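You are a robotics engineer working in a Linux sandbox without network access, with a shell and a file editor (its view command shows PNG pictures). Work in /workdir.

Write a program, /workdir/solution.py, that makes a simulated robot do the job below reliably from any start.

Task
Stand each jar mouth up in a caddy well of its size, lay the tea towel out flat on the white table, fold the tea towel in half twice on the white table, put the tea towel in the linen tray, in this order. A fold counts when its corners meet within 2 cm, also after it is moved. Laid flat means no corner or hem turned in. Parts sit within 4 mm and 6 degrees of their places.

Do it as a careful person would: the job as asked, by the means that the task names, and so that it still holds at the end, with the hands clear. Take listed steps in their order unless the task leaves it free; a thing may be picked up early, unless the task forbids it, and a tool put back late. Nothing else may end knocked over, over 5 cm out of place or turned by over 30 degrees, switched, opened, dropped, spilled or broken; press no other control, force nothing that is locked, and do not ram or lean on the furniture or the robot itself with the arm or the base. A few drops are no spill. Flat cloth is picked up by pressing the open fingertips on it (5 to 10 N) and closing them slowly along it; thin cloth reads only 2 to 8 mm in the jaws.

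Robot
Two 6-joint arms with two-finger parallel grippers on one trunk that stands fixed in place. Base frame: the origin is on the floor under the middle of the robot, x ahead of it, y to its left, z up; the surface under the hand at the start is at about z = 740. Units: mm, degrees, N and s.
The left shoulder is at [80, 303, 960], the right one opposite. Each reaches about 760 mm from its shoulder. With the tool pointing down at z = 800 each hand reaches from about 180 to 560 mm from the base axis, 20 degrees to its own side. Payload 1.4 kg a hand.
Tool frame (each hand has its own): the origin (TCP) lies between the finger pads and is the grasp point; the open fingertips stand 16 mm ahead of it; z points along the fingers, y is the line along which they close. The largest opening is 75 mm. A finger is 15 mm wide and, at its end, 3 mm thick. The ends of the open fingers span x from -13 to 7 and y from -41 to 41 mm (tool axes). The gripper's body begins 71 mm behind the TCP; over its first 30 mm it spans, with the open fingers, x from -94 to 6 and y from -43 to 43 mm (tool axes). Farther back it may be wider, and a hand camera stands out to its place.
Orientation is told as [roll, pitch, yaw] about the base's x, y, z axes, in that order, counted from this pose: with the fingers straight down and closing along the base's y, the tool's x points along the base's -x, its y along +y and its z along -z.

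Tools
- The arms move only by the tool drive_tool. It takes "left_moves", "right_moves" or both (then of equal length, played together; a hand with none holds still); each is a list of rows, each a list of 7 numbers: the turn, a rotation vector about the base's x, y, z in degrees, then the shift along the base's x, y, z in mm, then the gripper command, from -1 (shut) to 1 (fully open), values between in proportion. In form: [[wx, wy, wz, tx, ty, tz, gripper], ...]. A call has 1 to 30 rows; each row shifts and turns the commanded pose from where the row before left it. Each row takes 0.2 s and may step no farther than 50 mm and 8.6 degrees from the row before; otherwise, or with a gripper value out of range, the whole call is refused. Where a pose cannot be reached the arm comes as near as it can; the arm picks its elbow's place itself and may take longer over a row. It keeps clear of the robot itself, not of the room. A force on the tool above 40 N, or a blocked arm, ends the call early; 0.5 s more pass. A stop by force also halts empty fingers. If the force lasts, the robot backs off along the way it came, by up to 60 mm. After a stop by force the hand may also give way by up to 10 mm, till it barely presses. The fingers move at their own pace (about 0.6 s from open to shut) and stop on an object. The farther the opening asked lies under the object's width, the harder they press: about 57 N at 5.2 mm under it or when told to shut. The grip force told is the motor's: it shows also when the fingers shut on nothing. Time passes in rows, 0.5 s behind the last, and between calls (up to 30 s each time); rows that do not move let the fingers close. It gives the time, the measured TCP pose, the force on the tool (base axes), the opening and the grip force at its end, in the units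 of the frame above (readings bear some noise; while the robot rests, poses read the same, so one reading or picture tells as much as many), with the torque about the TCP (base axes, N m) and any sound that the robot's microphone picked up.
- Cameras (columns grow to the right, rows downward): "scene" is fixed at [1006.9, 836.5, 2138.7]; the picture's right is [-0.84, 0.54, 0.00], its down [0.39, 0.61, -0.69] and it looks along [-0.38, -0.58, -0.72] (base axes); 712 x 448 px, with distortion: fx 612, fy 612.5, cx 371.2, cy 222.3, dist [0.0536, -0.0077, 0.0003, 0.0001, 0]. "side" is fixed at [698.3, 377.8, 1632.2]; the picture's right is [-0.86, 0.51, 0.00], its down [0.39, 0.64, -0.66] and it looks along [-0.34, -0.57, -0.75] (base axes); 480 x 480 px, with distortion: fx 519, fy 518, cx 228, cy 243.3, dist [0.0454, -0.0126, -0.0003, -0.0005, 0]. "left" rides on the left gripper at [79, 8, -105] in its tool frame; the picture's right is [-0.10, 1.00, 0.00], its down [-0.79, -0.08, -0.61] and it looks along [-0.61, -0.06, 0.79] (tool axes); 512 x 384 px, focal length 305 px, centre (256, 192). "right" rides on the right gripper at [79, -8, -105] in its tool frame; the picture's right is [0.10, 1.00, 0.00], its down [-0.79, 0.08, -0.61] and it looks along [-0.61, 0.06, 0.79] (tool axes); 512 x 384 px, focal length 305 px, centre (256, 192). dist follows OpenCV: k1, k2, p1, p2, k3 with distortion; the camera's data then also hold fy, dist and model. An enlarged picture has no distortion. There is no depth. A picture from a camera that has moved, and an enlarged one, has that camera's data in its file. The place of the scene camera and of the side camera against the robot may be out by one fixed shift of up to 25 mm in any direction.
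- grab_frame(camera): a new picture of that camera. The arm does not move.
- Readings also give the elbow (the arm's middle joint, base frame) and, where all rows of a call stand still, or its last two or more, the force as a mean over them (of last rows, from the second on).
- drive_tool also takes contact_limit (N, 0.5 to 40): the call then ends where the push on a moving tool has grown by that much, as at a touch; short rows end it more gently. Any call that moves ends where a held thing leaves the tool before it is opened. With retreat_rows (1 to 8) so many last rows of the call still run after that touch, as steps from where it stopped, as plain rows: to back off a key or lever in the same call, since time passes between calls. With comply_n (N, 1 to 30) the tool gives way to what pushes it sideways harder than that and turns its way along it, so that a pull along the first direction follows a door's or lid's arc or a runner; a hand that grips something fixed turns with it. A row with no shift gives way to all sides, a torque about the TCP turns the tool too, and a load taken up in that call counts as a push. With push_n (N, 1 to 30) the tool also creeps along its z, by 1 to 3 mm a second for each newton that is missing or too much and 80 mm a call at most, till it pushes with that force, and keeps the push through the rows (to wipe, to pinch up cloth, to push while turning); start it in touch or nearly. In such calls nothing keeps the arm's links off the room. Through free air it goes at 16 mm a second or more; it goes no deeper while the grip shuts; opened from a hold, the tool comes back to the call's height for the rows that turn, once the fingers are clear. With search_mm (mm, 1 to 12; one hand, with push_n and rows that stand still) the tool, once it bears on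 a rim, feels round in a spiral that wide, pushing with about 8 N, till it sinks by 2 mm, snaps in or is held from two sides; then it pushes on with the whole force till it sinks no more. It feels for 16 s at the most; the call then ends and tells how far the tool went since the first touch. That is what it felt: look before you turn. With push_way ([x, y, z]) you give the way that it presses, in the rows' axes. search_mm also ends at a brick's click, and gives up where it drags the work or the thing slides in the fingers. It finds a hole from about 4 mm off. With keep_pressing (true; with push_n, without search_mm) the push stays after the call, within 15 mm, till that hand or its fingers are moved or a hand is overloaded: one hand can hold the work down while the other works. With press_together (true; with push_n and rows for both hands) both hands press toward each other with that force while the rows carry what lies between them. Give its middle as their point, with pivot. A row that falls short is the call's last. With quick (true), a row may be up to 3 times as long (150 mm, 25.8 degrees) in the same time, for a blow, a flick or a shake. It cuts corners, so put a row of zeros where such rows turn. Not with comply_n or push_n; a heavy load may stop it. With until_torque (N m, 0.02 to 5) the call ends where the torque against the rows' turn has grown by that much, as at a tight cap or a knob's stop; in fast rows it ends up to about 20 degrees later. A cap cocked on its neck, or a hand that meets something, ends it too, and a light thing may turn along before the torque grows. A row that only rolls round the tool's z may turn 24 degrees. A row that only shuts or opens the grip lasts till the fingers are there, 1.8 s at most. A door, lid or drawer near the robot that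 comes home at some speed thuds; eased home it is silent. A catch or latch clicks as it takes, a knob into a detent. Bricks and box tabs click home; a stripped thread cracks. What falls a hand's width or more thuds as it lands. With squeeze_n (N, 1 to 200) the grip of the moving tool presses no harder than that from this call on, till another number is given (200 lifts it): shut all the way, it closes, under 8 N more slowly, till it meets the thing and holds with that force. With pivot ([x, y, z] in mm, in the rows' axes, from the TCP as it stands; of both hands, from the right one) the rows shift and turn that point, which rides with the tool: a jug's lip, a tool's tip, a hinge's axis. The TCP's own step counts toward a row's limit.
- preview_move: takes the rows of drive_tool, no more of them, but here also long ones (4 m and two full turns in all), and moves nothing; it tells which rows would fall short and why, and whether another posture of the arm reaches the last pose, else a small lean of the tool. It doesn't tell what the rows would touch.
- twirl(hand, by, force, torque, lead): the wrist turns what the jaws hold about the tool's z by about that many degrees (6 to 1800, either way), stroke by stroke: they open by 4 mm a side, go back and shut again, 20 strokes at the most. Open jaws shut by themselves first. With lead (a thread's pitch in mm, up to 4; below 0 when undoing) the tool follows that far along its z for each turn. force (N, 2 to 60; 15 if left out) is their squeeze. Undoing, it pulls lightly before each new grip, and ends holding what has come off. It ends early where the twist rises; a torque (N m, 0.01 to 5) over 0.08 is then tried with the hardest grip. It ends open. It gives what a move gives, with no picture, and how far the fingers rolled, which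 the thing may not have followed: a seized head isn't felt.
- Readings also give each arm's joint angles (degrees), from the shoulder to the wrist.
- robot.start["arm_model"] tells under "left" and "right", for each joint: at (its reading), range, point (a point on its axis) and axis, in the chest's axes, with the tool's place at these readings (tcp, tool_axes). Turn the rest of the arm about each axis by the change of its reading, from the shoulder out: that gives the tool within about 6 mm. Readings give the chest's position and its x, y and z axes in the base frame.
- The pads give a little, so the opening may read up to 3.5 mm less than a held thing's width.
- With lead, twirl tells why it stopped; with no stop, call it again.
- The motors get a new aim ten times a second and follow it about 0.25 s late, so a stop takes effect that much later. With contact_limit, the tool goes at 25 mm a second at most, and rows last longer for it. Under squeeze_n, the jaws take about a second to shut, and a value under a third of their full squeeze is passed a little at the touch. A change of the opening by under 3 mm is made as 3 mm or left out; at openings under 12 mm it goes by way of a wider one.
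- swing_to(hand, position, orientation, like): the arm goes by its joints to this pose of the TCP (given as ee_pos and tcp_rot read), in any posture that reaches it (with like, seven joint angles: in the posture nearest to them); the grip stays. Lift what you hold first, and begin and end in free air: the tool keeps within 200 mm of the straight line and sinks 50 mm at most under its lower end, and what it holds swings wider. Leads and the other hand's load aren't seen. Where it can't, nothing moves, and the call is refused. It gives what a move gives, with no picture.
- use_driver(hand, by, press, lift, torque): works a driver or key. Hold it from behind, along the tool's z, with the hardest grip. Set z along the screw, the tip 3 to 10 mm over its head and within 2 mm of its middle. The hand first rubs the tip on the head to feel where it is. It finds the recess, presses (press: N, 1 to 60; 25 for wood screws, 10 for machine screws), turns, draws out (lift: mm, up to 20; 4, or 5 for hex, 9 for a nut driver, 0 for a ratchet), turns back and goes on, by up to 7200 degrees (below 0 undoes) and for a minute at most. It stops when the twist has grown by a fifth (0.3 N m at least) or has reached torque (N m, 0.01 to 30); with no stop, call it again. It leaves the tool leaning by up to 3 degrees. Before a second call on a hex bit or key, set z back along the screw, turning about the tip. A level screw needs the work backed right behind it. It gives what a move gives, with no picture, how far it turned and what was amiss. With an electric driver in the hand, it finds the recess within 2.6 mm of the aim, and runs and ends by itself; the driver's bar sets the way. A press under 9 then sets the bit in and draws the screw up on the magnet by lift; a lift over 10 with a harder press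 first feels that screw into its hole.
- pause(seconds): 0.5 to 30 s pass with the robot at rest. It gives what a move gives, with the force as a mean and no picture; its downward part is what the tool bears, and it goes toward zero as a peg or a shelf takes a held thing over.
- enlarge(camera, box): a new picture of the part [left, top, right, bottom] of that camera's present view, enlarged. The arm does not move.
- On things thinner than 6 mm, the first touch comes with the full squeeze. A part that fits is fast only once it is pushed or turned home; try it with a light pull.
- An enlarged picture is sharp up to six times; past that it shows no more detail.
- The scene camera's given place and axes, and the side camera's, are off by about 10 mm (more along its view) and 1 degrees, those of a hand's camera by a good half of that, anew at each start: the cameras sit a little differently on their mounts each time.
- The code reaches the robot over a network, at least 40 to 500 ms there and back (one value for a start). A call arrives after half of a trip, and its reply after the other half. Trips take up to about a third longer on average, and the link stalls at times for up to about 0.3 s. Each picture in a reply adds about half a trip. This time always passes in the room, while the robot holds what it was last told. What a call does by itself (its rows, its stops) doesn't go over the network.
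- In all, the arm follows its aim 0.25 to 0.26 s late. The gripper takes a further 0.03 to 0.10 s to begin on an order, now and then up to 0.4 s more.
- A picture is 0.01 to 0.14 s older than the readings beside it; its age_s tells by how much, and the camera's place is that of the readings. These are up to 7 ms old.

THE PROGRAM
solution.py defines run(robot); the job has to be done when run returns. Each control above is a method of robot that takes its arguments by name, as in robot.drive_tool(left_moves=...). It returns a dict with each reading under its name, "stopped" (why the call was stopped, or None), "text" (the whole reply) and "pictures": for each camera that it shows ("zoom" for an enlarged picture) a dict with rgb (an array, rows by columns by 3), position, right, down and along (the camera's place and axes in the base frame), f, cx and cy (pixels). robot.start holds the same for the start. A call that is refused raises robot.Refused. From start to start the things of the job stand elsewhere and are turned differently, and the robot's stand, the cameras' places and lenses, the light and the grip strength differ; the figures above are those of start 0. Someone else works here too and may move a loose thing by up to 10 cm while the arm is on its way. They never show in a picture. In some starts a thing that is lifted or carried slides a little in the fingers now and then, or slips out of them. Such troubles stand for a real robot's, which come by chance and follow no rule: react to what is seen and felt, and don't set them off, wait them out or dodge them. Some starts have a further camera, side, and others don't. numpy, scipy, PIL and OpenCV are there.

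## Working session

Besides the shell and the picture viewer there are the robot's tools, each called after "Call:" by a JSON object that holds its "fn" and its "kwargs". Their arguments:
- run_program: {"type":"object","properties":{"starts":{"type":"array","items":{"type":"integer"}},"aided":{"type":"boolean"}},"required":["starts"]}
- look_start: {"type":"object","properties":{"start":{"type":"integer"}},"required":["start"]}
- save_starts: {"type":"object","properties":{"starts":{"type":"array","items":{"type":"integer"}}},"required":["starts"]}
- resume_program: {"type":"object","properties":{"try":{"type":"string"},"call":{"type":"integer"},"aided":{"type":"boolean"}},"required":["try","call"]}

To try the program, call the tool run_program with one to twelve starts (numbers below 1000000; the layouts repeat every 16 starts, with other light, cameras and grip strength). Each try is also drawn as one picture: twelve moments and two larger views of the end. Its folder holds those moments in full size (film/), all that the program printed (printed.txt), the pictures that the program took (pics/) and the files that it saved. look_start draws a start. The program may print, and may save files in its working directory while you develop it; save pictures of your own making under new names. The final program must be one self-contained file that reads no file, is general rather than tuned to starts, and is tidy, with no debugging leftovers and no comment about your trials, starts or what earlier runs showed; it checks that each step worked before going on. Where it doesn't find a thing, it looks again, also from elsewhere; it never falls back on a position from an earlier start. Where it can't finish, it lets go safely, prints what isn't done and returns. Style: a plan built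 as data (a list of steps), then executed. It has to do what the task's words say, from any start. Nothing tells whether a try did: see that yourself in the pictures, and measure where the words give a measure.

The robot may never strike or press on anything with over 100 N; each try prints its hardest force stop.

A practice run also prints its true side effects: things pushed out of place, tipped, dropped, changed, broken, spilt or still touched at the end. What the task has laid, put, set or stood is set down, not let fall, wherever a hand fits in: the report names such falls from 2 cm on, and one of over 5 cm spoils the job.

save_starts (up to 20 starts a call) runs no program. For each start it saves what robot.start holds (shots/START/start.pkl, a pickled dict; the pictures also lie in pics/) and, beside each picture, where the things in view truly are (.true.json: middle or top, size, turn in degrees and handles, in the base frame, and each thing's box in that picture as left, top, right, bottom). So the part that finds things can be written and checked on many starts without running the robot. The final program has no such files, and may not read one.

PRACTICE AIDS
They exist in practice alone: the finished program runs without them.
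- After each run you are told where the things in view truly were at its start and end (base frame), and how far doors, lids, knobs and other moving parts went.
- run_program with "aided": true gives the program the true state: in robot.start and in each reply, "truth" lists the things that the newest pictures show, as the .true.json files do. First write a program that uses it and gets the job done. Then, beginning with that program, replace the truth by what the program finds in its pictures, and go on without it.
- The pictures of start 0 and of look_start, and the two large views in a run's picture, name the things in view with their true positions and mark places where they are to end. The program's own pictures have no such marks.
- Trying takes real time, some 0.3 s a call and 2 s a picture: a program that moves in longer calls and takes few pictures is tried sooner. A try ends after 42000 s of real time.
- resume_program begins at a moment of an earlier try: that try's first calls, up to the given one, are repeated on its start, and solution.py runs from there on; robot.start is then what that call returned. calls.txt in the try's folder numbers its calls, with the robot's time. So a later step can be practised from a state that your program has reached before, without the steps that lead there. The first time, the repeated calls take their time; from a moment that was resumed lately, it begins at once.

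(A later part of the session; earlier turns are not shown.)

View /workdir/runs/067_start1/film1.png

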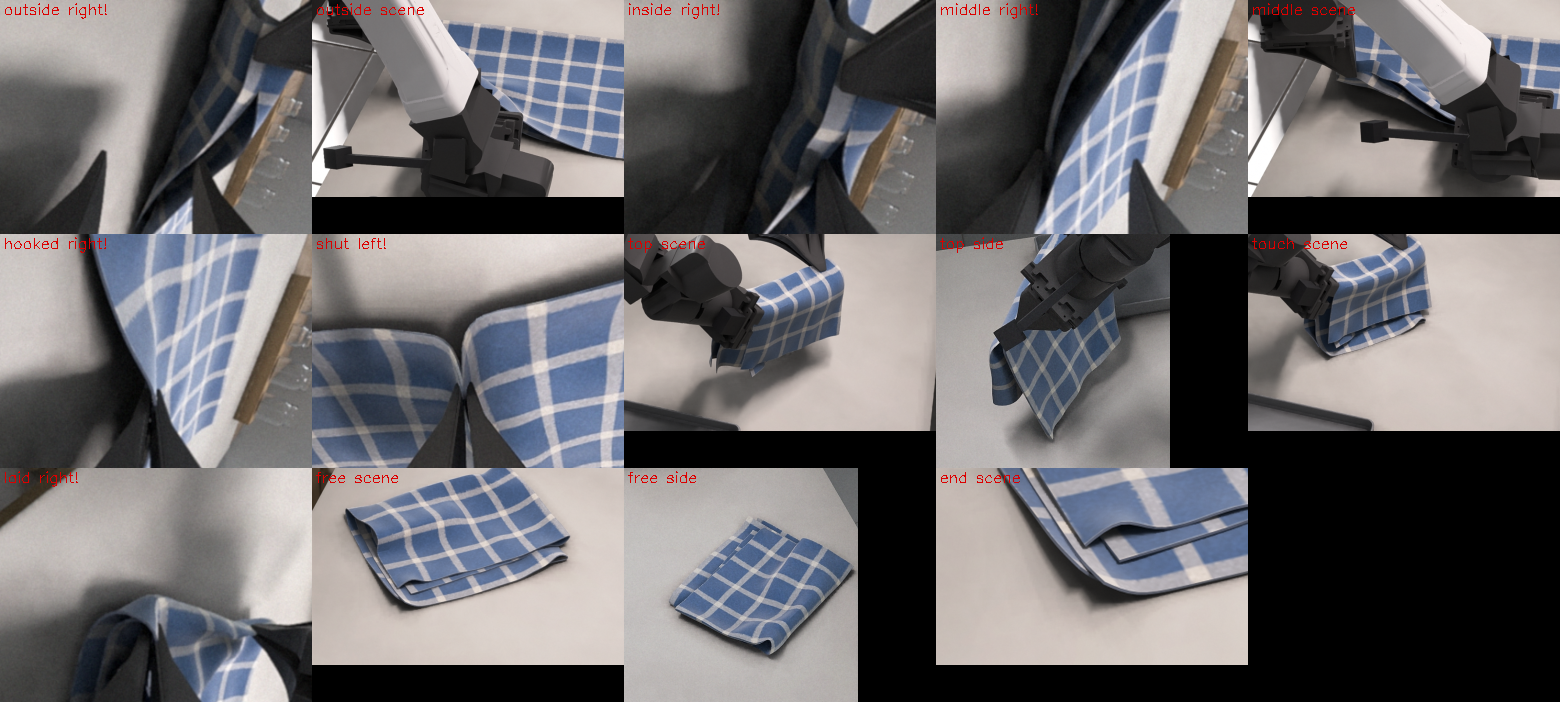

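```bash
cd /workdir; tail -5 src/72_towel_haul.py; sed -n 1,76p src/74_towel_steps.py; cat src/80_plan.py
```

```text
        if len(found) == enough:
            break
    return min(found, key=lambda option: option[0], default=(0, None))[1]


# -------------------------------------------------------------- spreading, folding and putting away

GRIP_ALONG, GRIP_INWARD, CREASE_ROLL, SLIDE_LAG = 31.0, 13.0, 2.5, 7 * DEG
HEM_GATHERED, HEM_GAIN, COMB = 48.0, 22.0, (30.0, 12.0)


def reach_cost(room, arm, points):
    """Roughly how awkward it is for a hand to work at some points."""
    radius = norm((points - arm.base)[..., :2])
    free = [room.free_space(at_height(points, z)) - needed for z, needed in ((TABLE_Z + 50, 25), (TRUNK_BOTTOM + 25, 35))]
    return 3 * np.exp(-np.min([*free, (625 - radius) / 3, (radius - 190) / 2], axis=0).clip(min=-200) / 15)


def working_cost(room, arms, points):
    """Roughly how awkward it is for one or two hands to work at their points at the same time."""
    cost = sum(reach_cost(room, arm, spots) for arm, spots in zip(arms, points))
    if len(arms) == 2:
        forearms = ([(spots + share * (arm.base - spots))[..., :2] for share in (0, 0.22, 0.45)]
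                    for arm, spots in zip(arms, points))
        cost += 3 * np.exp((140 - np.min([norm(a - b) for a, b in itertools.product(*forearms)], axis=0)) / 35)
        line, middle = points[0] - points[1], (points[0] + points[1]) / 2
        best_line = np.pi / 2 - 0.7 * bearing(middle)
        cost += (wrap(bearing(line) - best_line, np.pi) * 600 / (norm(line) + 1)) ** 2
    return cost


def towing_cost(room, edges, ways):
    """How far from straight the way into the tray is for an edge of the towel that faces some way."""
    ahead = at_height(room.tray.middle - edges, 0.0)
    bends = wrap(bearing(ahead) - bearing(ways)), wrap(bearing(ahead) - bearing(room.tray.axes[:, 1]), np.pi)
    return 8 * np.square(bends).sum(axis=0) + norm(ahead) / 300


def best_places(room, outline, facing, cost_of, count=5):
    """Poses (cost, middle, axes) for a shape on the table: clear of all else, and little turned.

    The outline is given in the shape's own axes, which now have the heading `facing`. `cost_of`
    is handed a function that places such points in all poses, and gives the further cost of each.
    """
    middles, axes = table_points(room.table, 20), turn_about(2, np.arange(0, 360, 10) * DEG)
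    middles = middles[room.open_table(middles) > 70]

    def placed(points):
        return middles[:, None, None] + at_height(points, 0.0) @ np.swapaxes(axes, 1, 2)

    costs = 3 * np.exp((12 - room.open_table(placed(outline)).min(axis=-1)) / 15)
    costs += 1.5 * wrap(bearing(axes[..., 0]) - facing) ** 2 + cost_of(placed)
    for _ in range(count if len(middles) else 0):
        spot, turn = np.unravel_index(costs.argmin(), costs.shape)
        yield costs[spot, turn], middles[spot], axes[turn]
        costs[np.outer(norm(middles - middles[spot]) < 50, axes[:, :, 0] @ axes[turn, :, 0] > 0.9)] = np.inf


def laying_track(start, end, way, hang, kind):
    """Lifts cloth that hangs this far clear of the table, halts there, then trails it down taut along `way`."""
    heights = [hang + 20, hang - 6, *kind.drop + (hang - kind.drop) * np.array([0.78, 0.45, 0.04, 0])]
    descent = end - np.outer([1, 0.94, 0.6, 0.32, 0.1, 0], (hang + kind.drag) * way) + np.outer(heights, UP)
    rise = np.array([[0, 0], [0.02, 0.12], [0.22, 0.45], [0.58, 0.8], [1, 1]])
    return np.vstack([start + (descent[0] - start) * rise[:, [0, 0, 1]], descent])


def round_shoulder(arm, track):
    """The track with its rise bent round an arm's shoulder, and the angle by which the arm swivels."""
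    ends, track = at_height(track[[0, TOP]] - arm.base, 0.0), track.copy()
    swivels, radii = (np.interp([0.28, 0.62], (0, 1), values) for values in (bearing(ends), norm(ends)))
    track[2:TOP] = at_height(arm.base + heading(swivels) * np.maximum(radii, 390)[:, None], track[2:TOP, 2] + 30)
    return track, np.diff(bearing(ends))[0]


def laying_pulls(arms, grips, outwards, along, track, way, span=None):
    """The pulls that take a held line along a track and turn it across `way`, and a cost for crossed arms."""
    track, swivel = round_shoulder(arms[0], track) if len(arms) == 1 else (track, 0.0)
    places, turn = (grips - grips.mean(axis=0)) @ along, swivel + wrap(bearing(left_of(way)) - bearing(along) - swivel)
    parted = places * span / np.ptp(places) if span else places
    turns, is_past_top = np.interp(np.arange(len(track)), [1, TOP], [0, turn]), np.arange(len(track)) > TOP
    line = heading(bearing(along) + turns)
# ---------------------------------------------------------------------------------------- the plan

@dataclass
class Step:
    """A part of the job. If it fails and has tries left, the work goes on `back` steps before it."""
    aim: str
    action: Callable
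    tries: int = 1
    back: int = 0


def make_plan(station):
    towel = TowelWork(station)
    return [
        Step("find the things on the table", partial(survey, station), tries=3),
        Step("stand the jars in the caddy", partial(stand_jars, station)),
        Step("lay the tea towel out flat", towel.spread, tries=2),
        Step("fold the tea towel in half", towel.halve, tries=4, back=1),
        Step("fold the tea towel in half again", towel.quarter, tries=3, back=2),
        Step("put the tea towel in the linen tray", towel.stow, tries=3, back=3),
        Step("take the hands clear", station.park, tries=2),
    ]


def run(robot):
    station = Station(robot)
    plan, done = make_plan(station), 0
    while done < len(plan):
        step = plan[done]
        try:
            step.action()
            done += 1
        except (Trouble, ValueError, IndexError, cv2.error) as trouble:
            step.tries -= 1
            with suppress(Trouble):
                station.let_go()
                station.park()
            if not step.tries:
                print(f"Not done: {'; '.join(step.aim for step in plan[done:-1] or plan[-1:])} ({trouble}).")
                return
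            done -= step.back
```

```bash
cd /workdir; cat src/70_towel_see.py; sed -n 1,200p src/00_head.py
```

```text
# -------------------------------------------------------------------------------- seeing the towel

TOWEL_LENGTH, TOWEL_WIDTH, CLOTH_Z = 388.0, 310.0, TABLE_Z + 2
TOWEL_AREA = TOWEL_LENGTH * TOWEL_WIDTH
OUTLINE_STEP = 4.0
CHECK, STRIPE = 39.3, 8.6


def blue_cells(grid, view, shown):
    """Those of the cells shown that are clearly bluer than the white table, with the stripes between them."""
    shade = np.log(grid.map(view, blur(view.rgb, 0.8), CLOTH_Z) + 12)
    tint = shade[..., 2] - shade[..., 0]
    tint -= np.clip(np.percentile(np.append(tint[shown], 0), 25), -0.25, 0.08)
    level = np.clip(0.45 * np.median(np.append(tint[shown & (tint > 0.2)], 1)), 0.14, 0.22)
    blue = cv2.morphologyEx(np.uint8(shown & (tint > level)), cv2.MORPH_OPEN, disc(1))
    return cv2.morphologyEx(blue, cv2.MORPH_CLOSE, disc(7))


def shaded_cells(grid, eye, box, top):
    """The cells of the table that a box covers or hides from an eye."""
    corners = at_height(box.corners, top)
    shadow = eye + (corners - eye) * (eye[2] - TABLE_Z) / max(eye[2] - top, 20)
    hull = cv2.convexHull(grid.to_cells(np.vstack([corners, shadow])).astype(np.int32))
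    return cv2.fillConvexPoly(np.zeros(grid.points.shape[:2], np.uint8), hull, 1) > 0


def thread_directions(colours):
    """The direction of the towel's check in each cell, as a complex number of four times its angle."""
    down, right = np.gradient(blur(np.log(colours[..., 0] + 20), 1.0))
    slope = right + 1j * down
    return slope ** 4 / (abs(slope) ** 3 + 1e-9)


def cloth_and_bare(room, grid, view):
    """The cells in which a view shows the towel, and those in which it shows that the towel is not."""
    shown = grid.shown(view, CLOTH_Z) & ~shaded_cells(grid, view.position, room.caddy, SAFE_HEIGHT)
    blue = blue_cells(grid, view, shown & (room.table.outside(grid.points) < -5))
    return blue, cv2.erode(np.uint8(shown), disc(3)) & (1 - blue)


def side_lengths(corners):
    return norm(np.roll(corners, -1, axis=0) - corners)


def evenly_spaced(ring):
    ring = np.vstack([ring, ring[0]])
    way = np.concatenate([[0], np.cumsum(norm(np.diff(ring, axis=0)))])
    return resample(ring, way, np.arange(0, way[-1] + 1e-6, OUTLINE_STEP))


def with_pale_border(outline, views):
    """The outline of the blue, widened as far as the stripes that cross it go on."""
    def smooth(values, length):
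        return gaussian_filter1d(values, length / OUTLINE_STEP, axis=0, mode="wrap")

    outline, offsets = smooth(outline, 3), np.arange(-5.0, 14)
    normals = left_of(unit(np.roll(outline, 3, axis=0) - np.roll(outline, -3, axis=0)))
    points = at_height(outline[:, None] + offsets[:, None] * normals[:, None], CLOTH_Z)
    echo = np.zeros(points.shape[:2])
    for view in views:
        red = sample(np.where(view.unhidden(), np.log(view.rgb[..., 0] + np.float32(20)), np.nan), view.project(points))
        stripes = red - smooth(red, 10)
        echo += np.where(np.isfinite(stripes).all(axis=1, keepdims=True), stripes * stripes[:, :1], 0)
    echo = smooth(echo, 14)
    border = np.minimum.accumulate(echo > 0.3 * echo[:, :1], axis=1).sum(axis=1) + offsets[0] - 1
    return evenly_spaced(outline + median_filter(np.maximum(border, 0), 21, mode="wrap")[:, None] * normals)


@dataclass
class Hem:
    """A straight stretch of the outline; `flaw` tells by how much it is unlike a whole side of the towel."""
    start: np.ndarray
    end: np.ndarray
    alignment: float
    flaw: float


@dataclass
class Patch:
    """The part of the uppermost cloth round a spot, which counts from a corner along its two hems.

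    The check ends in a pale stripe at those hems that face the way `pale`, and in blue at the others.
    """
    corner: np.ndarray
    hems: np.ndarray
    pale: np.ndarray
    spot: tuple = (26, 26)

    def locate(self, view, reach=15):
        """How well a view shows the check near there (1 at best), and by how much it lies off."""
        steps = np.arange(-48.0 - reach, 49 + reach)
        own = np.stack(np.meshgrid(steps, steps), axis=-1) + self.spot
        is_stripe = -own * np.sign(self.hems @ self.pale) % CHECK < STRIPE
        check = blur(np.where(is_stripe, 0.3, 1).prod(axis=-1) * (own > 0).all(axis=-1), 1.2)
        inner = np.s_[reach:-reach, reach:-reach]
        pixels = view.project(self.corner + own[inner] @ self.hems)
        shown = np.float32(sample(view.unhidden(), pixels, 0) > 0.9)
        if (shown * check[inner]).sum() < 500:
            return 0.0, np.zeros(3)
        shade = np.log(sample(blur(view.rgb, 0.6), pixels, 0) + 12)
        match = np.nan_to_num(cv2.matchTemplate(check, shade[..., 2] - shade[..., 0], cv2.TM_CCOEFF_NORMED, mask=shown), posinf=0)
        return match.max(), (reach - np.array(np.unravel_index(match.argmax(), match.shape))[::-1]) @ self.hems


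class Towel:
    """The towel's outline on the table, anticlockwise: where some view shows it and none shows bare table."""

    def __init__(self, room, views):
        self.room, self.views, self.grid = room, views, Grid(room.table.middle, 560, 2)
        grid = self.grid
        cloth, bare = np.max([cloth_and_bare(room, grid, view) for view in views], axis=0)
        blue = cv2.morphologyEx(cv2.morphologyEx(cloth & (1 - bare), cv2.MORPH_OPEN, disc(1)), cv2.MORPH_CLOSE, disc(7))
        contours, _ = cv2.findContours(blue, cv2.RETR_EXTERNAL, cv2.CHAIN_APPROX_NONE)
        contour = max(contours, key=cv2.contourArea, default=np.zeros((1, 1, 2), np.int32))[::-1, 0]
        self.share_seen = cv2.dilate(bare, disc(5))[contour[:, 1], contour[:, 0]].mean()
        self.outline = with_pale_border(evenly_spaced(at_height(grid.to_room(contour), TABLE_Z)), views)
        self.area = cv2.contourArea(np.float32(self.outline[:, :2]))
        self.mask = cv2.fillPoly(0 * blue, [np.rint(grid.to_cells(self.outline)).astype(np.int32)], 1)
        self.points = at_height(grid.points[self.mask > 0], TABLE_Z)
        self.middle, self.footprint = self.points.mean(axis=0), grid.points[::7, ::7][self.mask[::7, ::7] > 0]

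    def depth(self, points):
        """How far points lie inside the outline."""
        inside = cv2.distanceTransform(self.mask, cv2.DIST_L2, 5)
        return self.grid.cell * sample(inside, self.grid.to_cells(points), 0)

    def has_moved(self, view):
        """Whether a view shows bare table where the towel was, or, if that lay flat, cloth beside it."""
        cloth, bare = cloth_and_bare(self.room, self.grid, view)
        beside = 1 - cv2.dilate(self.mask, disc(14 if self.raggedness < 15 else 60))
        return (bare & cv2.erode(self.mask, disc(11)) | cloth & beside & cv2.dilate(self.mask, disc(40))).sum() > 200

    @property
    def sides(self):
        """The lengths of the sides, in two pairs of a short and a long one."""
        return np.sort(side_lengths(self.corners).reshape(2, 2))

    @property
    def raggedness(self):
        """How far the outline strays from the four-sided figure that fits it."""
        sides = np.linspace(self.corners, np.roll(self.corners, -1, axis=0), 80).reshape(-1, 1, 3)
        distances = norm(sides - self.outline)
        return max(distances.min(axis=0).max(), distances.min(axis=1).max())

    def corner_patches(self, pale, z=CLOTH_Z):
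        sides = np.roll(self.corners, -1, axis=0) - self.corners
        ways = unit(sides - np.roll(sides, 2, axis=0))
        return [Patch(at_height(corner, z), np.array([ways[i], -ways[i - 1]]), pale) for i, corner in enumerate(self.corners)]

    def pale_way(self):
        """The way from the flat towel's middle to the corner at which its two pale hems meet."""
        return max(unit(self.corners - self.middle), key=lambda pale: sum(
            patch.locate(view)[0] for patch in self.corner_patches(pale) for view in self.views))

    def tips(self):
        """The points of the outline that stand out most, the farthest first."""
        tips = []
        for point in self.outline[np.argsort(-norm(self.outline - self.middle))]:
            if all(norm(point - tip) > 110 for tip in tips):
                tips.append(point)
        return tips

    def hems(self):
        """The straight stretches of the outline, with how well each runs along the check."""
        count, spans = len(self.outline), np.arange(int(1.4 * TOWEL_LENGTH / OUTLINE_STEP))
        ahead = self.outline[(np.arange(count)[:, None] + spans) % count] - self.outline[:, None]
        bulge = np.tril(abs(left_of(unit(ahead)) @ np.swapaxes(ahead, 1, 2))).max(axis=2)
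        merit = (norm(ahead) - 3 * bulge) * (bulge < 3 + 0.04 * norm(ahead))
        threads, hems = self.grid.merge(self.views, CLOTH_Z, thread_directions)[self.mask > 0], []
        while merit.max() > 110:
            first, span = np.unravel_index(merit.argmax(), merit.shape)
            start, along, length = self.outline[first], unit(ahead[first, span]), norm(ahead[first, span])
            offset = (np.arange(count)[:, None] - first) % count
            merit[(offset < span - 3) | (offset + spans > count + 3)] = 0
            x, y = (self.points - start) @ along, (self.points - start) @ left_of(along)
            band = threads[(x > 0) & (x < length) & (y > bulge[first, span] + 5) & (y < 70)]
            alignment = (band.sum() * np.exp(-4j * bearing(along))).real / (abs(band).sum() + 1e-9)
            overhang = np.ptp(np.append(x[y < 60], [0, length])) - length
            shortfall = min(abs(length + 8 - side) for side in (TOWEL_WIDTH, TOWEL_LENGTH))
            hems.append(Hem(start, start + length * along, alignment, overhang + shortfall))
        return hems

    @cached_property
    def corners(self):
        """The corners, anticlockwise, of the four-sided figure that fits the outline."""
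        corners = at_height(cv2.boxPoints(cv2.minAreaRect(np.float32(self.outline[:, :2]))), TABLE_Z)
        for _ in range(3):
            normals = left_of(unit(np.roll(corners, -1, axis=0) - corners))
            nearest = abs(self.outline @ normals.T - (corners * normals).sum(axis=1)).argmin(axis=1)
            if np.bincount(nearest, minlength=4).min() < 5:
                break
            lines = np.array([cv2.fitLine(np.float32(self.outline[nearest == side, :2]), cv2.DIST_HUBER, 0, 0.01, 0.01)
                              for side in range(4)])[..., 0]
            lines = np.cross(at_height(lines[:, 2:], 1.0), at_height(lines, 0.0))
            crossings = np.cross(np.roll(lines, 1, axis=0), lines)
            if abs(crossings[:, 2]).min() < 0.7:
                break
            corners = at_height(crossings / crossings[:, 2:], TABLE_Z)
        return corners


def see_towel(station, near=None):
    """Looks for the towel around some points, and all over the table if it is not wholly there."""
    room, views = station.room, []
    for attempt in range(4):
        points = table_points(room.table, 45)
        if near is not None:
            points = points[norm(points[:, None, :2] - near[:, :2]).min(axis=1) < 70]
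        views += station.overlook(station.arms, points)
        if attempt == 1:
            station.park(showing=points)
        if attempt < 2:
            views += station.watch(surroundings(points, 40))
        towel = Towel(room, views)
        near = towel.footprint if towel.area > 0.1 * TOWEL_AREA else None
        if near is not None and towel.share_seen > 0.98 - 0.15 * attempt:
            room.towel = near
            return towel
    raise Trouble("the tea towel is not in sight")


"""Stands the jars in their caddy, then spreads the tea towel, folds it twice and puts it in the tray.

Lengths are in mm and angles in radians, unless a name says degrees. A pose is a pair of a
position and a rotation matrix, in the robot's base frame.
"""
import itertools
from collections.abc import Callable
from contextlib import suppress
from dataclasses import dataclass, replace
from functools import cache, cached_property, partial

import cv2
import numpy as np
from scipy.interpolate import CubicHermiteSpline
from scipy.linalg import block_diag
from scipy.ndimage import gaussian_filter1d, median_filter
from scipy.spatial import KDTree
from scipy.spatial.transform import Rotation

cv2.setNumThreads(1)

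TABLE_Z = 740.0
UP = np.array([0.0, 0.0, 1.0])
DEG = np.pi / 180


class Trouble(Exception):
    """A step did not work out; the message says how."""


class Slip(Trouble):
    """What a hand held has left its fingers."""


# ---------------------------------------------------------------------------------------- geometry

def norm(v):
    return np.linalg.norm(v, axis=-1)


def unit(v):
    v = np.asarray(v, float)
    return v / np.maximum(norm(v), 1e-9)[..., None]


def at_height(point, z):
    """The point or points with the same x and y, at height z."""
    xy = np.asarray(point, float)[..., :2]
    return np.concatenate([xy, np.broadcast_to(z, xy.shape[:-1])[..., None]], axis=-1)


def heading(angle):
    return np.stack([np.cos(angle), np.sin(angle), np.zeros_like(angle, dtype=float)], axis=-1)


def bearing(v):
    return np.arctan2(v[..., 1], v[..., 0])


def wrap(angle, period=2 * np.pi):
    return (angle + period / 2) % period - period / 2


def turn_about(axis, angle):
    """Rotation matrices about the x (0), y (1) or z (2) axis."""
    angle = np.asarray(angle, float)
    i, j = (axis + 1) % 3, (axis + 2) % 3
    out = np.zeros(angle.shape + (3, 3))
    out[..., axis, axis] = 1
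    out[..., i, i] = out[..., j, j] = np.cos(angle)
    out[..., j, i] = np.sin(angle)
    out[..., i, j] = -out[..., j, i]
    return out


def from_rotvec(v):
    return Rotation.from_rotvec(v).as_matrix()


def to_rotvec(matrix):
    return Rotation.from_matrix(matrix).as_rotvec()


def left_of(way):
    return np.cross(UP, way)


def tilted(tilt):
    """The rotation that leans an upright axis along a level vector, by as much as that is long."""
    return from_rotvec(left_of(tilt))


def tilt_of(axis):
    return unit(at_height(axis, 0.0)) * np.arccos(np.clip(axis[..., 2:], -1, 1))


def attitude(yaw, lean):
    """Tool axes with the fingers leaning from straight down toward the heading `yaw`."""
    return turn_about(2, yaw) @ turn_about(1, np.pi - np.asarray(lean))


def outside_prism(beside, above):
    """Distance from an upright prism, given the distances beside and above it."""
    return np.hypot(np.maximum(beside, 0), np.maximum(above, 0)) + np.minimum(np.maximum(beside, above), 0)
```

```bash
cd /workdir; cat src/20_rig.py src/45_room.py src/50_station.py; grep -n "def \|^class \|^[A-Z]" src/10_arm.py
```

```text
# ------------------------------------------------------------------------------------------ motion

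ROW_SHIFT, ROW_TURN, ROWS_PER_CALL = 48.0, 8.3 * DEG, 30


def row_lengths(arm, joints):
    """The length of each step of a joint path, in rows at full speed."""
    position, tool = arm.forward(joints)
    turn = norm(to_rotvec(tool[1:] @ np.swapaxes(tool[:-1], 1, 2)))
    swing = abs(np.diff(joints, axis=0)).max(axis=1) / 1.3
    return np.maximum(norm(np.diff(position, axis=0)) / ROW_SHIFT, np.maximum(turn, swing) / ROW_TURN)


def resample(values, stations, wanted):
    return np.stack([np.interp(wanted, stations, column) for column in np.transpose(values)], axis=1)


class Rig:
    """Moves the two arms along joint paths, making up for the friction of their soft joints."""

    def __init__(self, robot):
        self.robot = robot
        self.arms = [Arm(name, robot.start) for name in ("left", "right")]

    def other(self, arm):
        return self.arms[arm is self.arms[0]]

    def call(self, control, **arguments):
        try:
            reply = getattr(self.robot, control)(**arguments)
        except self.robot.Refused as refusal:
            raise Trouble(f"{control} was refused: {refusal}") from refusal
        if "left_ee_pos" in reply:
            for arm in self.arms:
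                arm.take(reply)
        return reply

    def send(self, aims, openings=None, **options):
        """Commands, for each arm, a series of joint aims (as read), one row each, and perhaps of openings.

        Returns why the arms did not get through it, if they did not.
        """
        series = {}
        for arm, joints in aims.items():
            jaws = np.full(len(joints), arm.opening) if openings is None else openings
            series[arm] = np.column_stack([[arm.aim, *np.clip(joints, JOINT_LOW, JOINT_HIGH)], [jaws[0], *jaws]])
        while True:
            lengths = np.max([row_lengths(arm, s[:, :6]) for arm, s in series.items()], axis=0)
            if lengths.max() <= 1:
                break
            steps = np.hstack([0] + [i + np.arange(1, n + 1) / n for i, n in enumerate(lengths // 1 + 1)])
            series = {arm: resample(s, np.arange(len(s)), steps) for arm, s in series.items()}
        for first in range(0, len(lengths), ROWS_PER_CALL):
            parts = {arm: s[first:first + ROWS_PER_CALL + 1] for arm, s in series.items()}
            reply = self.call("drive_tool", **options, **{arm.name + "_moves": self.rows(arm, part) for arm, part in parts.items()})
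            for arm, part in parts.items():
                arm.aim, arm.opening = part[-1, :6], part[-1, 6]
            fault = reply["stopped"] or next((key for key in reply if "out of reach" in key), None)
            if fault:
                for arm in self.arms:
                    self.resync(arm)
                if "left the tool" in fault:
                    raise Slip("something slipped from the fingers")
                return fault
        return None

    @staticmethod
    def rows(arm, series):
        position, tool = arm.forward(series[:, :6])
        turns = to_rotvec(tool[1:] @ np.swapaxes(tool[:-1], 1, 2)) / DEG
        grips = np.clip(2 * series[1:, 6] / FULL_OPENING - 1, -1, 1)
        return np.column_stack([turns, np.diff(position, axis=0), grips]).tolist()

    def follow(self, paths, speed=1.0, press=0.0, rest=1, sliding=False, opening=None):
        """Runs equally long joint paths together; `press` is a downward force and `opening` that of the jaws at their end."""
        paths = {arm: np.vstack([arm.joints, path]) for arm, path in paths.items()}
        lengths = np.max([row_lengths(arm, path) for arm, path in paths.items()], axis=0)
        stations = np.concatenate([[0], np.cumsum(lengths + 1e-6)])
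        pace = np.concatenate([[0.6], np.ones(int(stations[-1] / (0.92 * speed))), [0.55, 0.2]])
        wanted = stations[-1] * np.cumsum(pace) / pace.sum()
        aims, steady = {}, {}
        for arm, path in paths.items():
            joints = resample(path, stations, wanted)
            senses = self.senses(path[0], joints, arm.sense)
            aim = arm.to_read(joints, senses) + senses * arm.dead_band(joints)
            torque = arm.jacobian(joints[-1], arm.forward(joints[-1])[0])[2] * -press / 1000
            aims[arm] = np.vstack([aim + sliding * torque / STIFFNESS] + [aim[-1] + torque / STIFFNESS] * rest)
            arm.sense = senses[-1]
            steady[arm] = (joints[-1] - joints[max(len(joints) - 6, 0)]) * arm.sense > 3 * DEG
        shares = np.pad(wanted / wanted[-1], (1, rest), constant_values=(0, 1))[:-1]
        fault = self.send(aims, opening and arm.opening + shares * (opening - arm.opening))
        if fault and any(norm(arm.tip - arm.tip_at(path[-1])) > 35 for arm, path in paths.items()):
            raise Trouble(f"a move fell short: {fault}")
        if not (press or fault):
            for arm, moved in steady.items():
                ratio = (arm.aim - arm.read) * arm.sense / arm.dead_band(arm.read)
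                arm.friction[moved] *= np.clip(ratio[moved], 0.6, 1.6) ** 0.2

    @staticmethod
    def senses(start, joints, sense):
        """The direction in which each joint is travelling at each point of a path."""
        farthest, senses = start, []
        for q in joints:
            sense = np.where(abs(q - farthest) > 0.08 * DEG, np.sign(q - farthest), sense)
            farthest = np.where((q - farthest) * sense > 0, q, farthest)
            senses.append(sense)
        return np.array(senses)

    def settle(self, goals, within=1.0, point=FINGERTIP, tries=4):
        """Nudges sticking joints till a point on each tool is that near to where it should be."""
        for _ in range(tries):
            aims = {}
            for arm, goal in goals.items():
                (position, tool), (wanted, axes) = arm.pose, arm.forward(goal)
                error = goal - arm.joints
                near = norm(position + tool @ point - wanted - axes @ point) < within
                if near and abs(error).max() < within * 0.8 * DEG:
                    continue
                moving = abs(error) > 0.07 * DEG
                sense = np.where(moving, np.sign(error), arm.sense)
                reversal = (sense - arm.sense) * (0.85 * arm.dead_band(goal) + GEAR_PLAY)
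                aims[arm] = [arm.aim + moving * error + reversal] * 2
                arm.sense = sense
            if not aims:
                return
            self.send(aims)

    def set_jaws(self, openings, **options):
        for arm, opening in openings.items():
            arm.opening = opening
        self.send({arm: [arm.aim] * 2 for arm in openings}, **options)

    def resync(self, arm):
        """Makes the command known again after a call that has shifted it by itself."""
        position, tool = arm.forward(arm.read)
        angles = Rotation.from_matrix(tool @ attitude(0, 0).T).as_euler("xyz", degrees=True)
        arm.aim, arm.sense = arm.read.copy(), np.zeros(6)
        self.call("swing_to", hand=arm.name, position=position.tolist(), orientation=angles.tolist(),
                  like=arm.angles)

    def wait(self, seconds):
        self.call("pause", seconds=seconds)


# ---------------------------------------------------------------------------------------- the room

SAFE_RADIUS, SAFE_HEIGHT = 490.0, TABLE_Z + 105


class Room:
    """What is known to stand around the robot."""

    def __init__(self):
        self.table = self.tray = self.caddy = self.jars = None
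        self.towel = np.zeros((0, 2))

    @property
    def free_wells(self):
        return [well for well in range(len(WELL_PLACES)) if all(jar.well != well for jar in self.jars)]

    def move_caddy(self, place):
        self.caddy.place[:] = place
        for jar in self.jars:
            if jar.well is not None:
                jar.foot = well_foot(self.caddy, jar.well)

    def from_towel(self, points):
        """Level distance from points to the towel, as it was last seen."""
        return KDTree(self.towel).query(points[..., :2])[0]

    def open_table(self, points):
        """How far the bare table reaches round points on it."""
        return np.min([self.free_space(points), self.tray.outside(points), -self.table.outside(points)], axis=0)

    def before_wall(self, points):
        """How far points lie short of the wall, which runs along the table's far edge."""
        away = self.table.axes[:, 1] * np.sign(self.table.axes[:, 1] @ self.table.middle)
        return TABLE_HALF[1] - (points - self.table.middle) @ away

    def free_space(self, points, ignore=()):
        """Distance from points to the nearest thing, the table's top aside."""
        height = points[..., 2]
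        beside = abs(points[..., :2] - TRUNK_MIDDLE) - TRUNK_HALF
        gaps = [outside_prism(outside_prism(beside[..., 0], beside[..., 1]),
                              np.maximum(height - TRUNK_TOP, TRUNK_BOTTOM - height)),
                norm(points[..., :2] - MAST_PLACE) - MAST_RADIUS - 30]
        if self.table:
            gaps.append(self.before_wall(points))
        if self.caddy and self.caddy not in ignore:
            gaps.append(outside_prism(self.caddy.outside(points), height - CADDY_TOP))
        if self.tray:
            gaps.append(outside_prism(abs(self.tray.outside(points) + 2) - 2, height - TRAY_TOP))
        if self.jars is None:
            gaps.append(height - SAFE_HEIGHT)
        for jar in self.jars or ():
            if jar not in ignore:
                gaps.append(jar.distance(points))
        return np.min(gaps, axis=0)

    def clearance(self, arm, joints, opening=FULL_OPENING, ignore=(), lift=0.0):
        """Distance from an arm to the nearest thing.

        The fingertips may touch the table, and count as higher by `lift` against all else.
        """
        centres, radii = arm.balls(joints, opening)
        over_table = centres[..., 2] - TABLE_Z + np.where(radii < 6, 25, 0)
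        gaps = np.minimum(self.free_space(centres + np.outer(radii < 9, lift * UP), ignore), over_table)
        if not self.table:
            gaps = np.minimum(gaps, SAFE_RADIUS - norm((centres - arm.base)[..., :2]))
        return np.minimum((gaps - radii).min(axis=-1), arm.own_gap(centres, radii))


def gap_between(arm, joints, other, other_joints, openings=(FULL_OPENING, FULL_OPENING)):
    """Distance between the two arms, as they are or, if that is less, as the robot reads them."""
    return np.minimum(*(ball_gap(*arm.balls(joints - share * arm.offset, openings[0]),
                                 *other.balls(other_joints - share * other.offset, openings[1])) for share in (0, 1)))


def ball_gap(mine, my_radii, theirs, their_radii):
    squares = ((mine ** 2).sum(-1)[..., :, None] + (theirs ** 2).sum(-1)[..., None, :]
               - 2 * mine @ np.swapaxes(theirs, -1, -2))
    return (np.sqrt(np.maximum(squares, 0)) - my_radii[:, None] - their_radii).min(axis=(-1, -2))


# -------------------------------------------------------------------------- getting about, looking

FOLDED = np.array([0, -35, 115, 75, 0, 0]) * DEG


class Station:
    """The robot at its table: safe travel, pictures and the calibration."""

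    def __init__(self, robot):
        self.rig, self.random = Rig(robot), np.random.default_rng(0)
        self.arms = self.rig.arms
        hands = {arm.name: arm for arm in self.arms}
        self.cameras = {name: Camera(name, picture, hands.get(name))
                        for name, picture in robot.start["pictures"].items()}
        self.forget()

    def forget(self):
        """Drops all that has been learnt of the room and the cameras."""
        self.room = Room()
        self.fixed = [camera for camera in self.cameras.values() if not camera.arm]
        self.calibration = Calibration(self.arms, self.cameras.values())

    def clearance(self, arm, joints, opening=FULL_OPENING, ignore=()):
        """Distance from an arm to the room and to the other arm as it stands."""
        other = self.rig.other(arm)
        return np.minimum(self.room.clearance(arm, joints, opening, ignore),
                          gap_between(arm, joints, other, other.joints, (opening, other.width)) - 5)

    def route(self, arm, goal, ignore=()):
        """A joint path to the goal that keeps clear, by way of raised postures if need be."""
        start, opening = arm.joints, max(arm.opening, arm.width)
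        ends = self.clearance(arm, np.array([start, goal]), opening, ignore)

        def detours(q):
            position, tool = arm.forward(q)
            poses = [position + 50 * UP, position + 110 * UP, position - 70 * tool[:, 2] + 40 * UP]
            postures = [q] + [arm.inverse(p, tool) for p in poses]
            postures += [q + np.array([swivel * arm.side, -lift, 0, 0, 0, 0]) * DEG
                         for swivel, lift in ((0, 15), (0, 30), (10, 3), (25, 0), (25, 20), (-25, 10))]
            postures += [np.append(q[0] + swivel * arm.side * DEG, FOLDED[1:]) for swivel in (0, 35)]
            return [p for p in postures if p is q or arm.slack(p) > 0]

        def length(vias):
            return abs(np.diff([start, *vias, goal], axis=0)).max(axis=1).sum()

        narrow = None
        for vias in sorted(itertools.product(detours(start), detours(goal)), key=length):
            legs = zip((start, *vias), (*vias, goal))
            path = np.vstack([np.linspace(a, b, int(abs(b - a).max() / (2.5 * DEG)) + 2) for a, b in legs])
            way = np.concatenate([[0], np.cumsum(norm(np.diff(arm.forward(path)[0], axis=0)))])
            needed = np.minimum(22, np.minimum(ends[0] + 0.1 * way, ends[1] + 0.1 * (way[-1] - way)) - 3)
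            gaps = self.clearance(arm, path, opening, ignore)
            if (gaps > needed).all():
                return path
            if narrow is None and (gaps > np.minimum(needed - 3, 10)).all():
                narrow = path
        if narrow is None:
            raise Trouble(f"the {arm.name} arm has no clear way")
        return narrow

    def travel(self, arm, goal, ignore=(), speed=1.0, rest=1):
        if abs(goal - arm.joints).max() > 1.5 * DEG:
            self.rig.follow({arm: self.route(arm, goal, ignore)}, speed, rest=rest)

    def visit(self, arm, postures):
        """Travels to the first of some postures to which there is a clear way; returns its number."""
        for number, posture in enumerate(postures[:6]):
            try:
                path = self.route(arm, posture)
            except Trouble:
                continue
            if abs(posture - arm.joints).max() > 1.5 * DEG:
                self.rig.follow({arm: path}, rest=2)
            return number
        raise Trouble(f"the {arm.name} arm has no clear way")

    def park(self, *arms, showing=np.zeros((0, 3))):
        """Folds arms away, each where it hides least of some points from the fixed cameras."""
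        waiting = list(arms or self.arms)
        for number, arm in enumerate(waiting):
            postures = FOLDED + np.outer([55, 90, 125, 20], [arm.side * DEG, 0, 0, 0, 0, 0])
            centres, radii = arm.balls(postures, arm.width)
            cost = 0.03 * abs(postures - arm.joints).max(axis=1) + [0, 0.03, 0.06, 0.06]
            for camera in self.fixed if len(showing) else ():
                eye = camera.pose()[0]
                beside = norm(np.cross(centres[:, :, None] - eye, unit(showing - eye)))
                cost += (beside < radii[:, None] + 15).any(axis=1).mean(axis=1)
            try:
                self.visit(arm, postures[np.argsort(cost + 9 * (self.clearance(arm, postures) < 25))])
            except Trouble:
                if number:
                    raise
                waiting += [self.rig.other(arm), arm]

    def let_go(self, *arms):
        """Opens hands and lifts those that are low off whatever is under them."""
        for arm in arms or self.arms:
            if arm.opening < FULL_OPENING:
                self.rig.set_jaws({arm: min(max(arm.width + 18, 45), FULL_OPENING)})
            position, tool = arm.pose
            path = arm.inverse(np.linspace(position, at_height(position, SAFE_HEIGHT + 45), 12), tool)
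            path = path[np.minimum.accumulate(arm.slack(path)) > min(arm.slack(arm.joints), 0) - 2 * DEG]
            if position[2] < SAFE_HEIGHT + 35:
                self.rig.follow({arm: path}, speed=0.4)
            arm.opening = FULL_OPENING

    def look(self, camera, around=None):
        """A new view; with points `around`, enlarged to what holds them, or None if they are out of sight."""
        if around is not None:
            pixels = camera.pixels(around, camera.pose())
            low, high = (np.clip(edge, 0, camera.size).astype(int) for edge in (pixels.min(0), pixels.max(0)))
            if (high - low).min() < 12:
                return None
            if (camera.size / (high - low)).min() > 1.3:
                reply = self.rig.call("enlarge", camera=camera.name, box=[*low.tolist(), *high.tolist()])
                return View(camera, reply["pictures"]["zoom"], self.arms)
        return View(camera, self.rig.call("grab_frame", camera=camera.name)["pictures"][camera.name], self.arms)

    def watch(self, around):
        """Views of some points from the fixed cameras."""
        return [view for view in (self.look(camera, around) for camera in self.fixed) if view]

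    def viewpoints(self, arm, points, weights=1.0, margin=15):
        """Clear postures that show much of some points, and how steeply they show each (0: not at all)."""
        camera = self.cameras[arm.name]
        joints = self.random.uniform([-1.1, -0.9, 0.7, 0, -0.6, -1.75], [1.1, 1.2, 2.6, 1.45, 0.6, 1.75], (12000, 6))
        joints[:, 0] += bearing(points.mean(axis=0) - arm.base)
        joints = joints[arm.slack(joints) > 0]
        eyes, axes = arm.camera(joints)
        seen = camera.clear_of_fingers(points, (eyes, axes), margin)
        best = np.argsort(-(seen * weights).sum(axis=1), kind="stable")[:500]
        best = best[self.clearance(arm, joints[best]) > 28]
        sight = unit(eyes[best, None] - points)
        steepness = seen[best] * sight[..., 2]
        for z in (TRUNK_BOTTOM, TRUNK_TOP):
            crossing = points + sight * (z - points[:, 2:]) / np.maximum(sight[..., 2:], 1e-3)
            steepness *= (abs(crossing[..., :2] - TRUNK_MIDDLE) > TRUNK_HALF).any(axis=-1) | (eyes[best, 2:] < z)
        return joints[best], steepness

    def overlook(self, arms, points, enlarged=False):
        """Views, one for each arm listed, that together show as much of some points as can be."""
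        views, times_seen = [], np.zeros(len(points))
        for arm in arms:
            weights = 1 / (1 + 3 * times_seen) ** 2
            joints, steepness = self.viewpoints(arm, points, weights)
            if not steepness.any():
                continue
            gain = np.sqrt(steepness) @ weights * (1 - 0.03 * abs(joints - arm.joints).max(axis=1))
            order = np.argsort(-gain)
            times_seen += steepness[order[self.visit(arm, joints[order])]]
            views.append(self.look(self.cameras[arm.name], surroundings(points, 30) if enlarged else None))
        return [view for view in views if view]


def surroundings(points, margin, rise=0.0):
    """The corners of boxes around points, for choosing what to enlarge."""
    steps = np.array(list(itertools.product((-margin, margin), (-margin, margin), (0, rise))))
    return (np.reshape(points, (-1, 1, 3)) + steps).reshape(-1, 3)


3:SHOULDER_OUT, UPPER_ARM, FOREARM, WRIST_LINK = 20.0, 264.0, 252.25, 74.0
4:FOREARM_BEND = 13.76 * DEG
5:WRIST_TO_TCP = np.array([44.0, 0.0, 166.4])
6:JOINT_LOW = np.array([-146, -86, 24, -87, -87, -117]) * DEG
7:JOINT_HIGH = np.array([146, 116, 172, 87, 87, 117]) * DEG
8:JOINT_RESERVE = np.array([6, 5, 7, 3, 5, 3]) * DEG
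9:LEAST_WRIST_OUT = 80.0
10:STIFFNESS = np.array([80.0, 80.0, 80.0, 10.0, 10.0, 10.0])  # N m per radian of lag
11:FRICTION_LAG = np.array([0.35, 0.75, 0.5, 0.8, 0.8, 0.85]) * DEG
12:FRICTION_PER_LOAD = np.array([0, 0.05, 0.08, 0, 0, 0]) * DEG
13:GEAR_PLAY = np.array([0.19, 0.04, 0.05, 0.08, 0.06, 0.05]) * DEG
14:SAG_PER_LOAD = np.array([0, 0.05, 0.05, 0.45, 0.45, 0]) * DEG
15:FULL_OPENING = 75.0
16:FINGERTIP = np.array([0.0, 0.0, 16.0])
17:CAMERA_MOUNT = {
23:FINGER_BALLS = np.array([
26:HAND_BALLS = np.array([
30:LIMB_RADII = np.array([46, 46, 46, 46, 46, 46, 46, 66, 52, 50, 46])
31:FINGER_COUNT = 2 * len(FINGER_BALLS)
32:HAND_COUNT = FINGER_COUNT + len(HAND_BALLS)
34:TRUNK_MIDDLE, TRUNK_HALF = np.array([57.0, 0.0]), np.array([123.0, 463.0])
35:TRUNK_BOTTOM, TRUNK_TOP = 838.0, 892.0
36:MAST_PLACE, MAST_RADIUS = np.array([-40.0, 0.0]), 35.0
39:class Arm:
46:    def __init__(self, name, reading):
58:    def take(self, reading):
68:    def joints(self):
72:    def pose(self):
76:    def tip(self):
79:    def tip_at(self, q):
83:    def to_true(self, read, sense):
86:    def to_read(self, joints, sense):
89:    def dead_band(self, joints):
93:    def chain(self, q):
99:        def link(length, pitch):
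112:    def forward(self, q):
115:    def inverse(self, position, tool):
132:    def reach_tip(self, tip, tool):
136:    def shift_tip(self, q, shift):
143:    def slack(self, q):
151:    def jacobian(self, q, point):
156:    def gravity_load(self, q):
168:    def camera_in_tool(self):
172:    def camera(self, q):
177:    def balls(self, q, opening):
191:    def own_gap(self, centres, radii):
```

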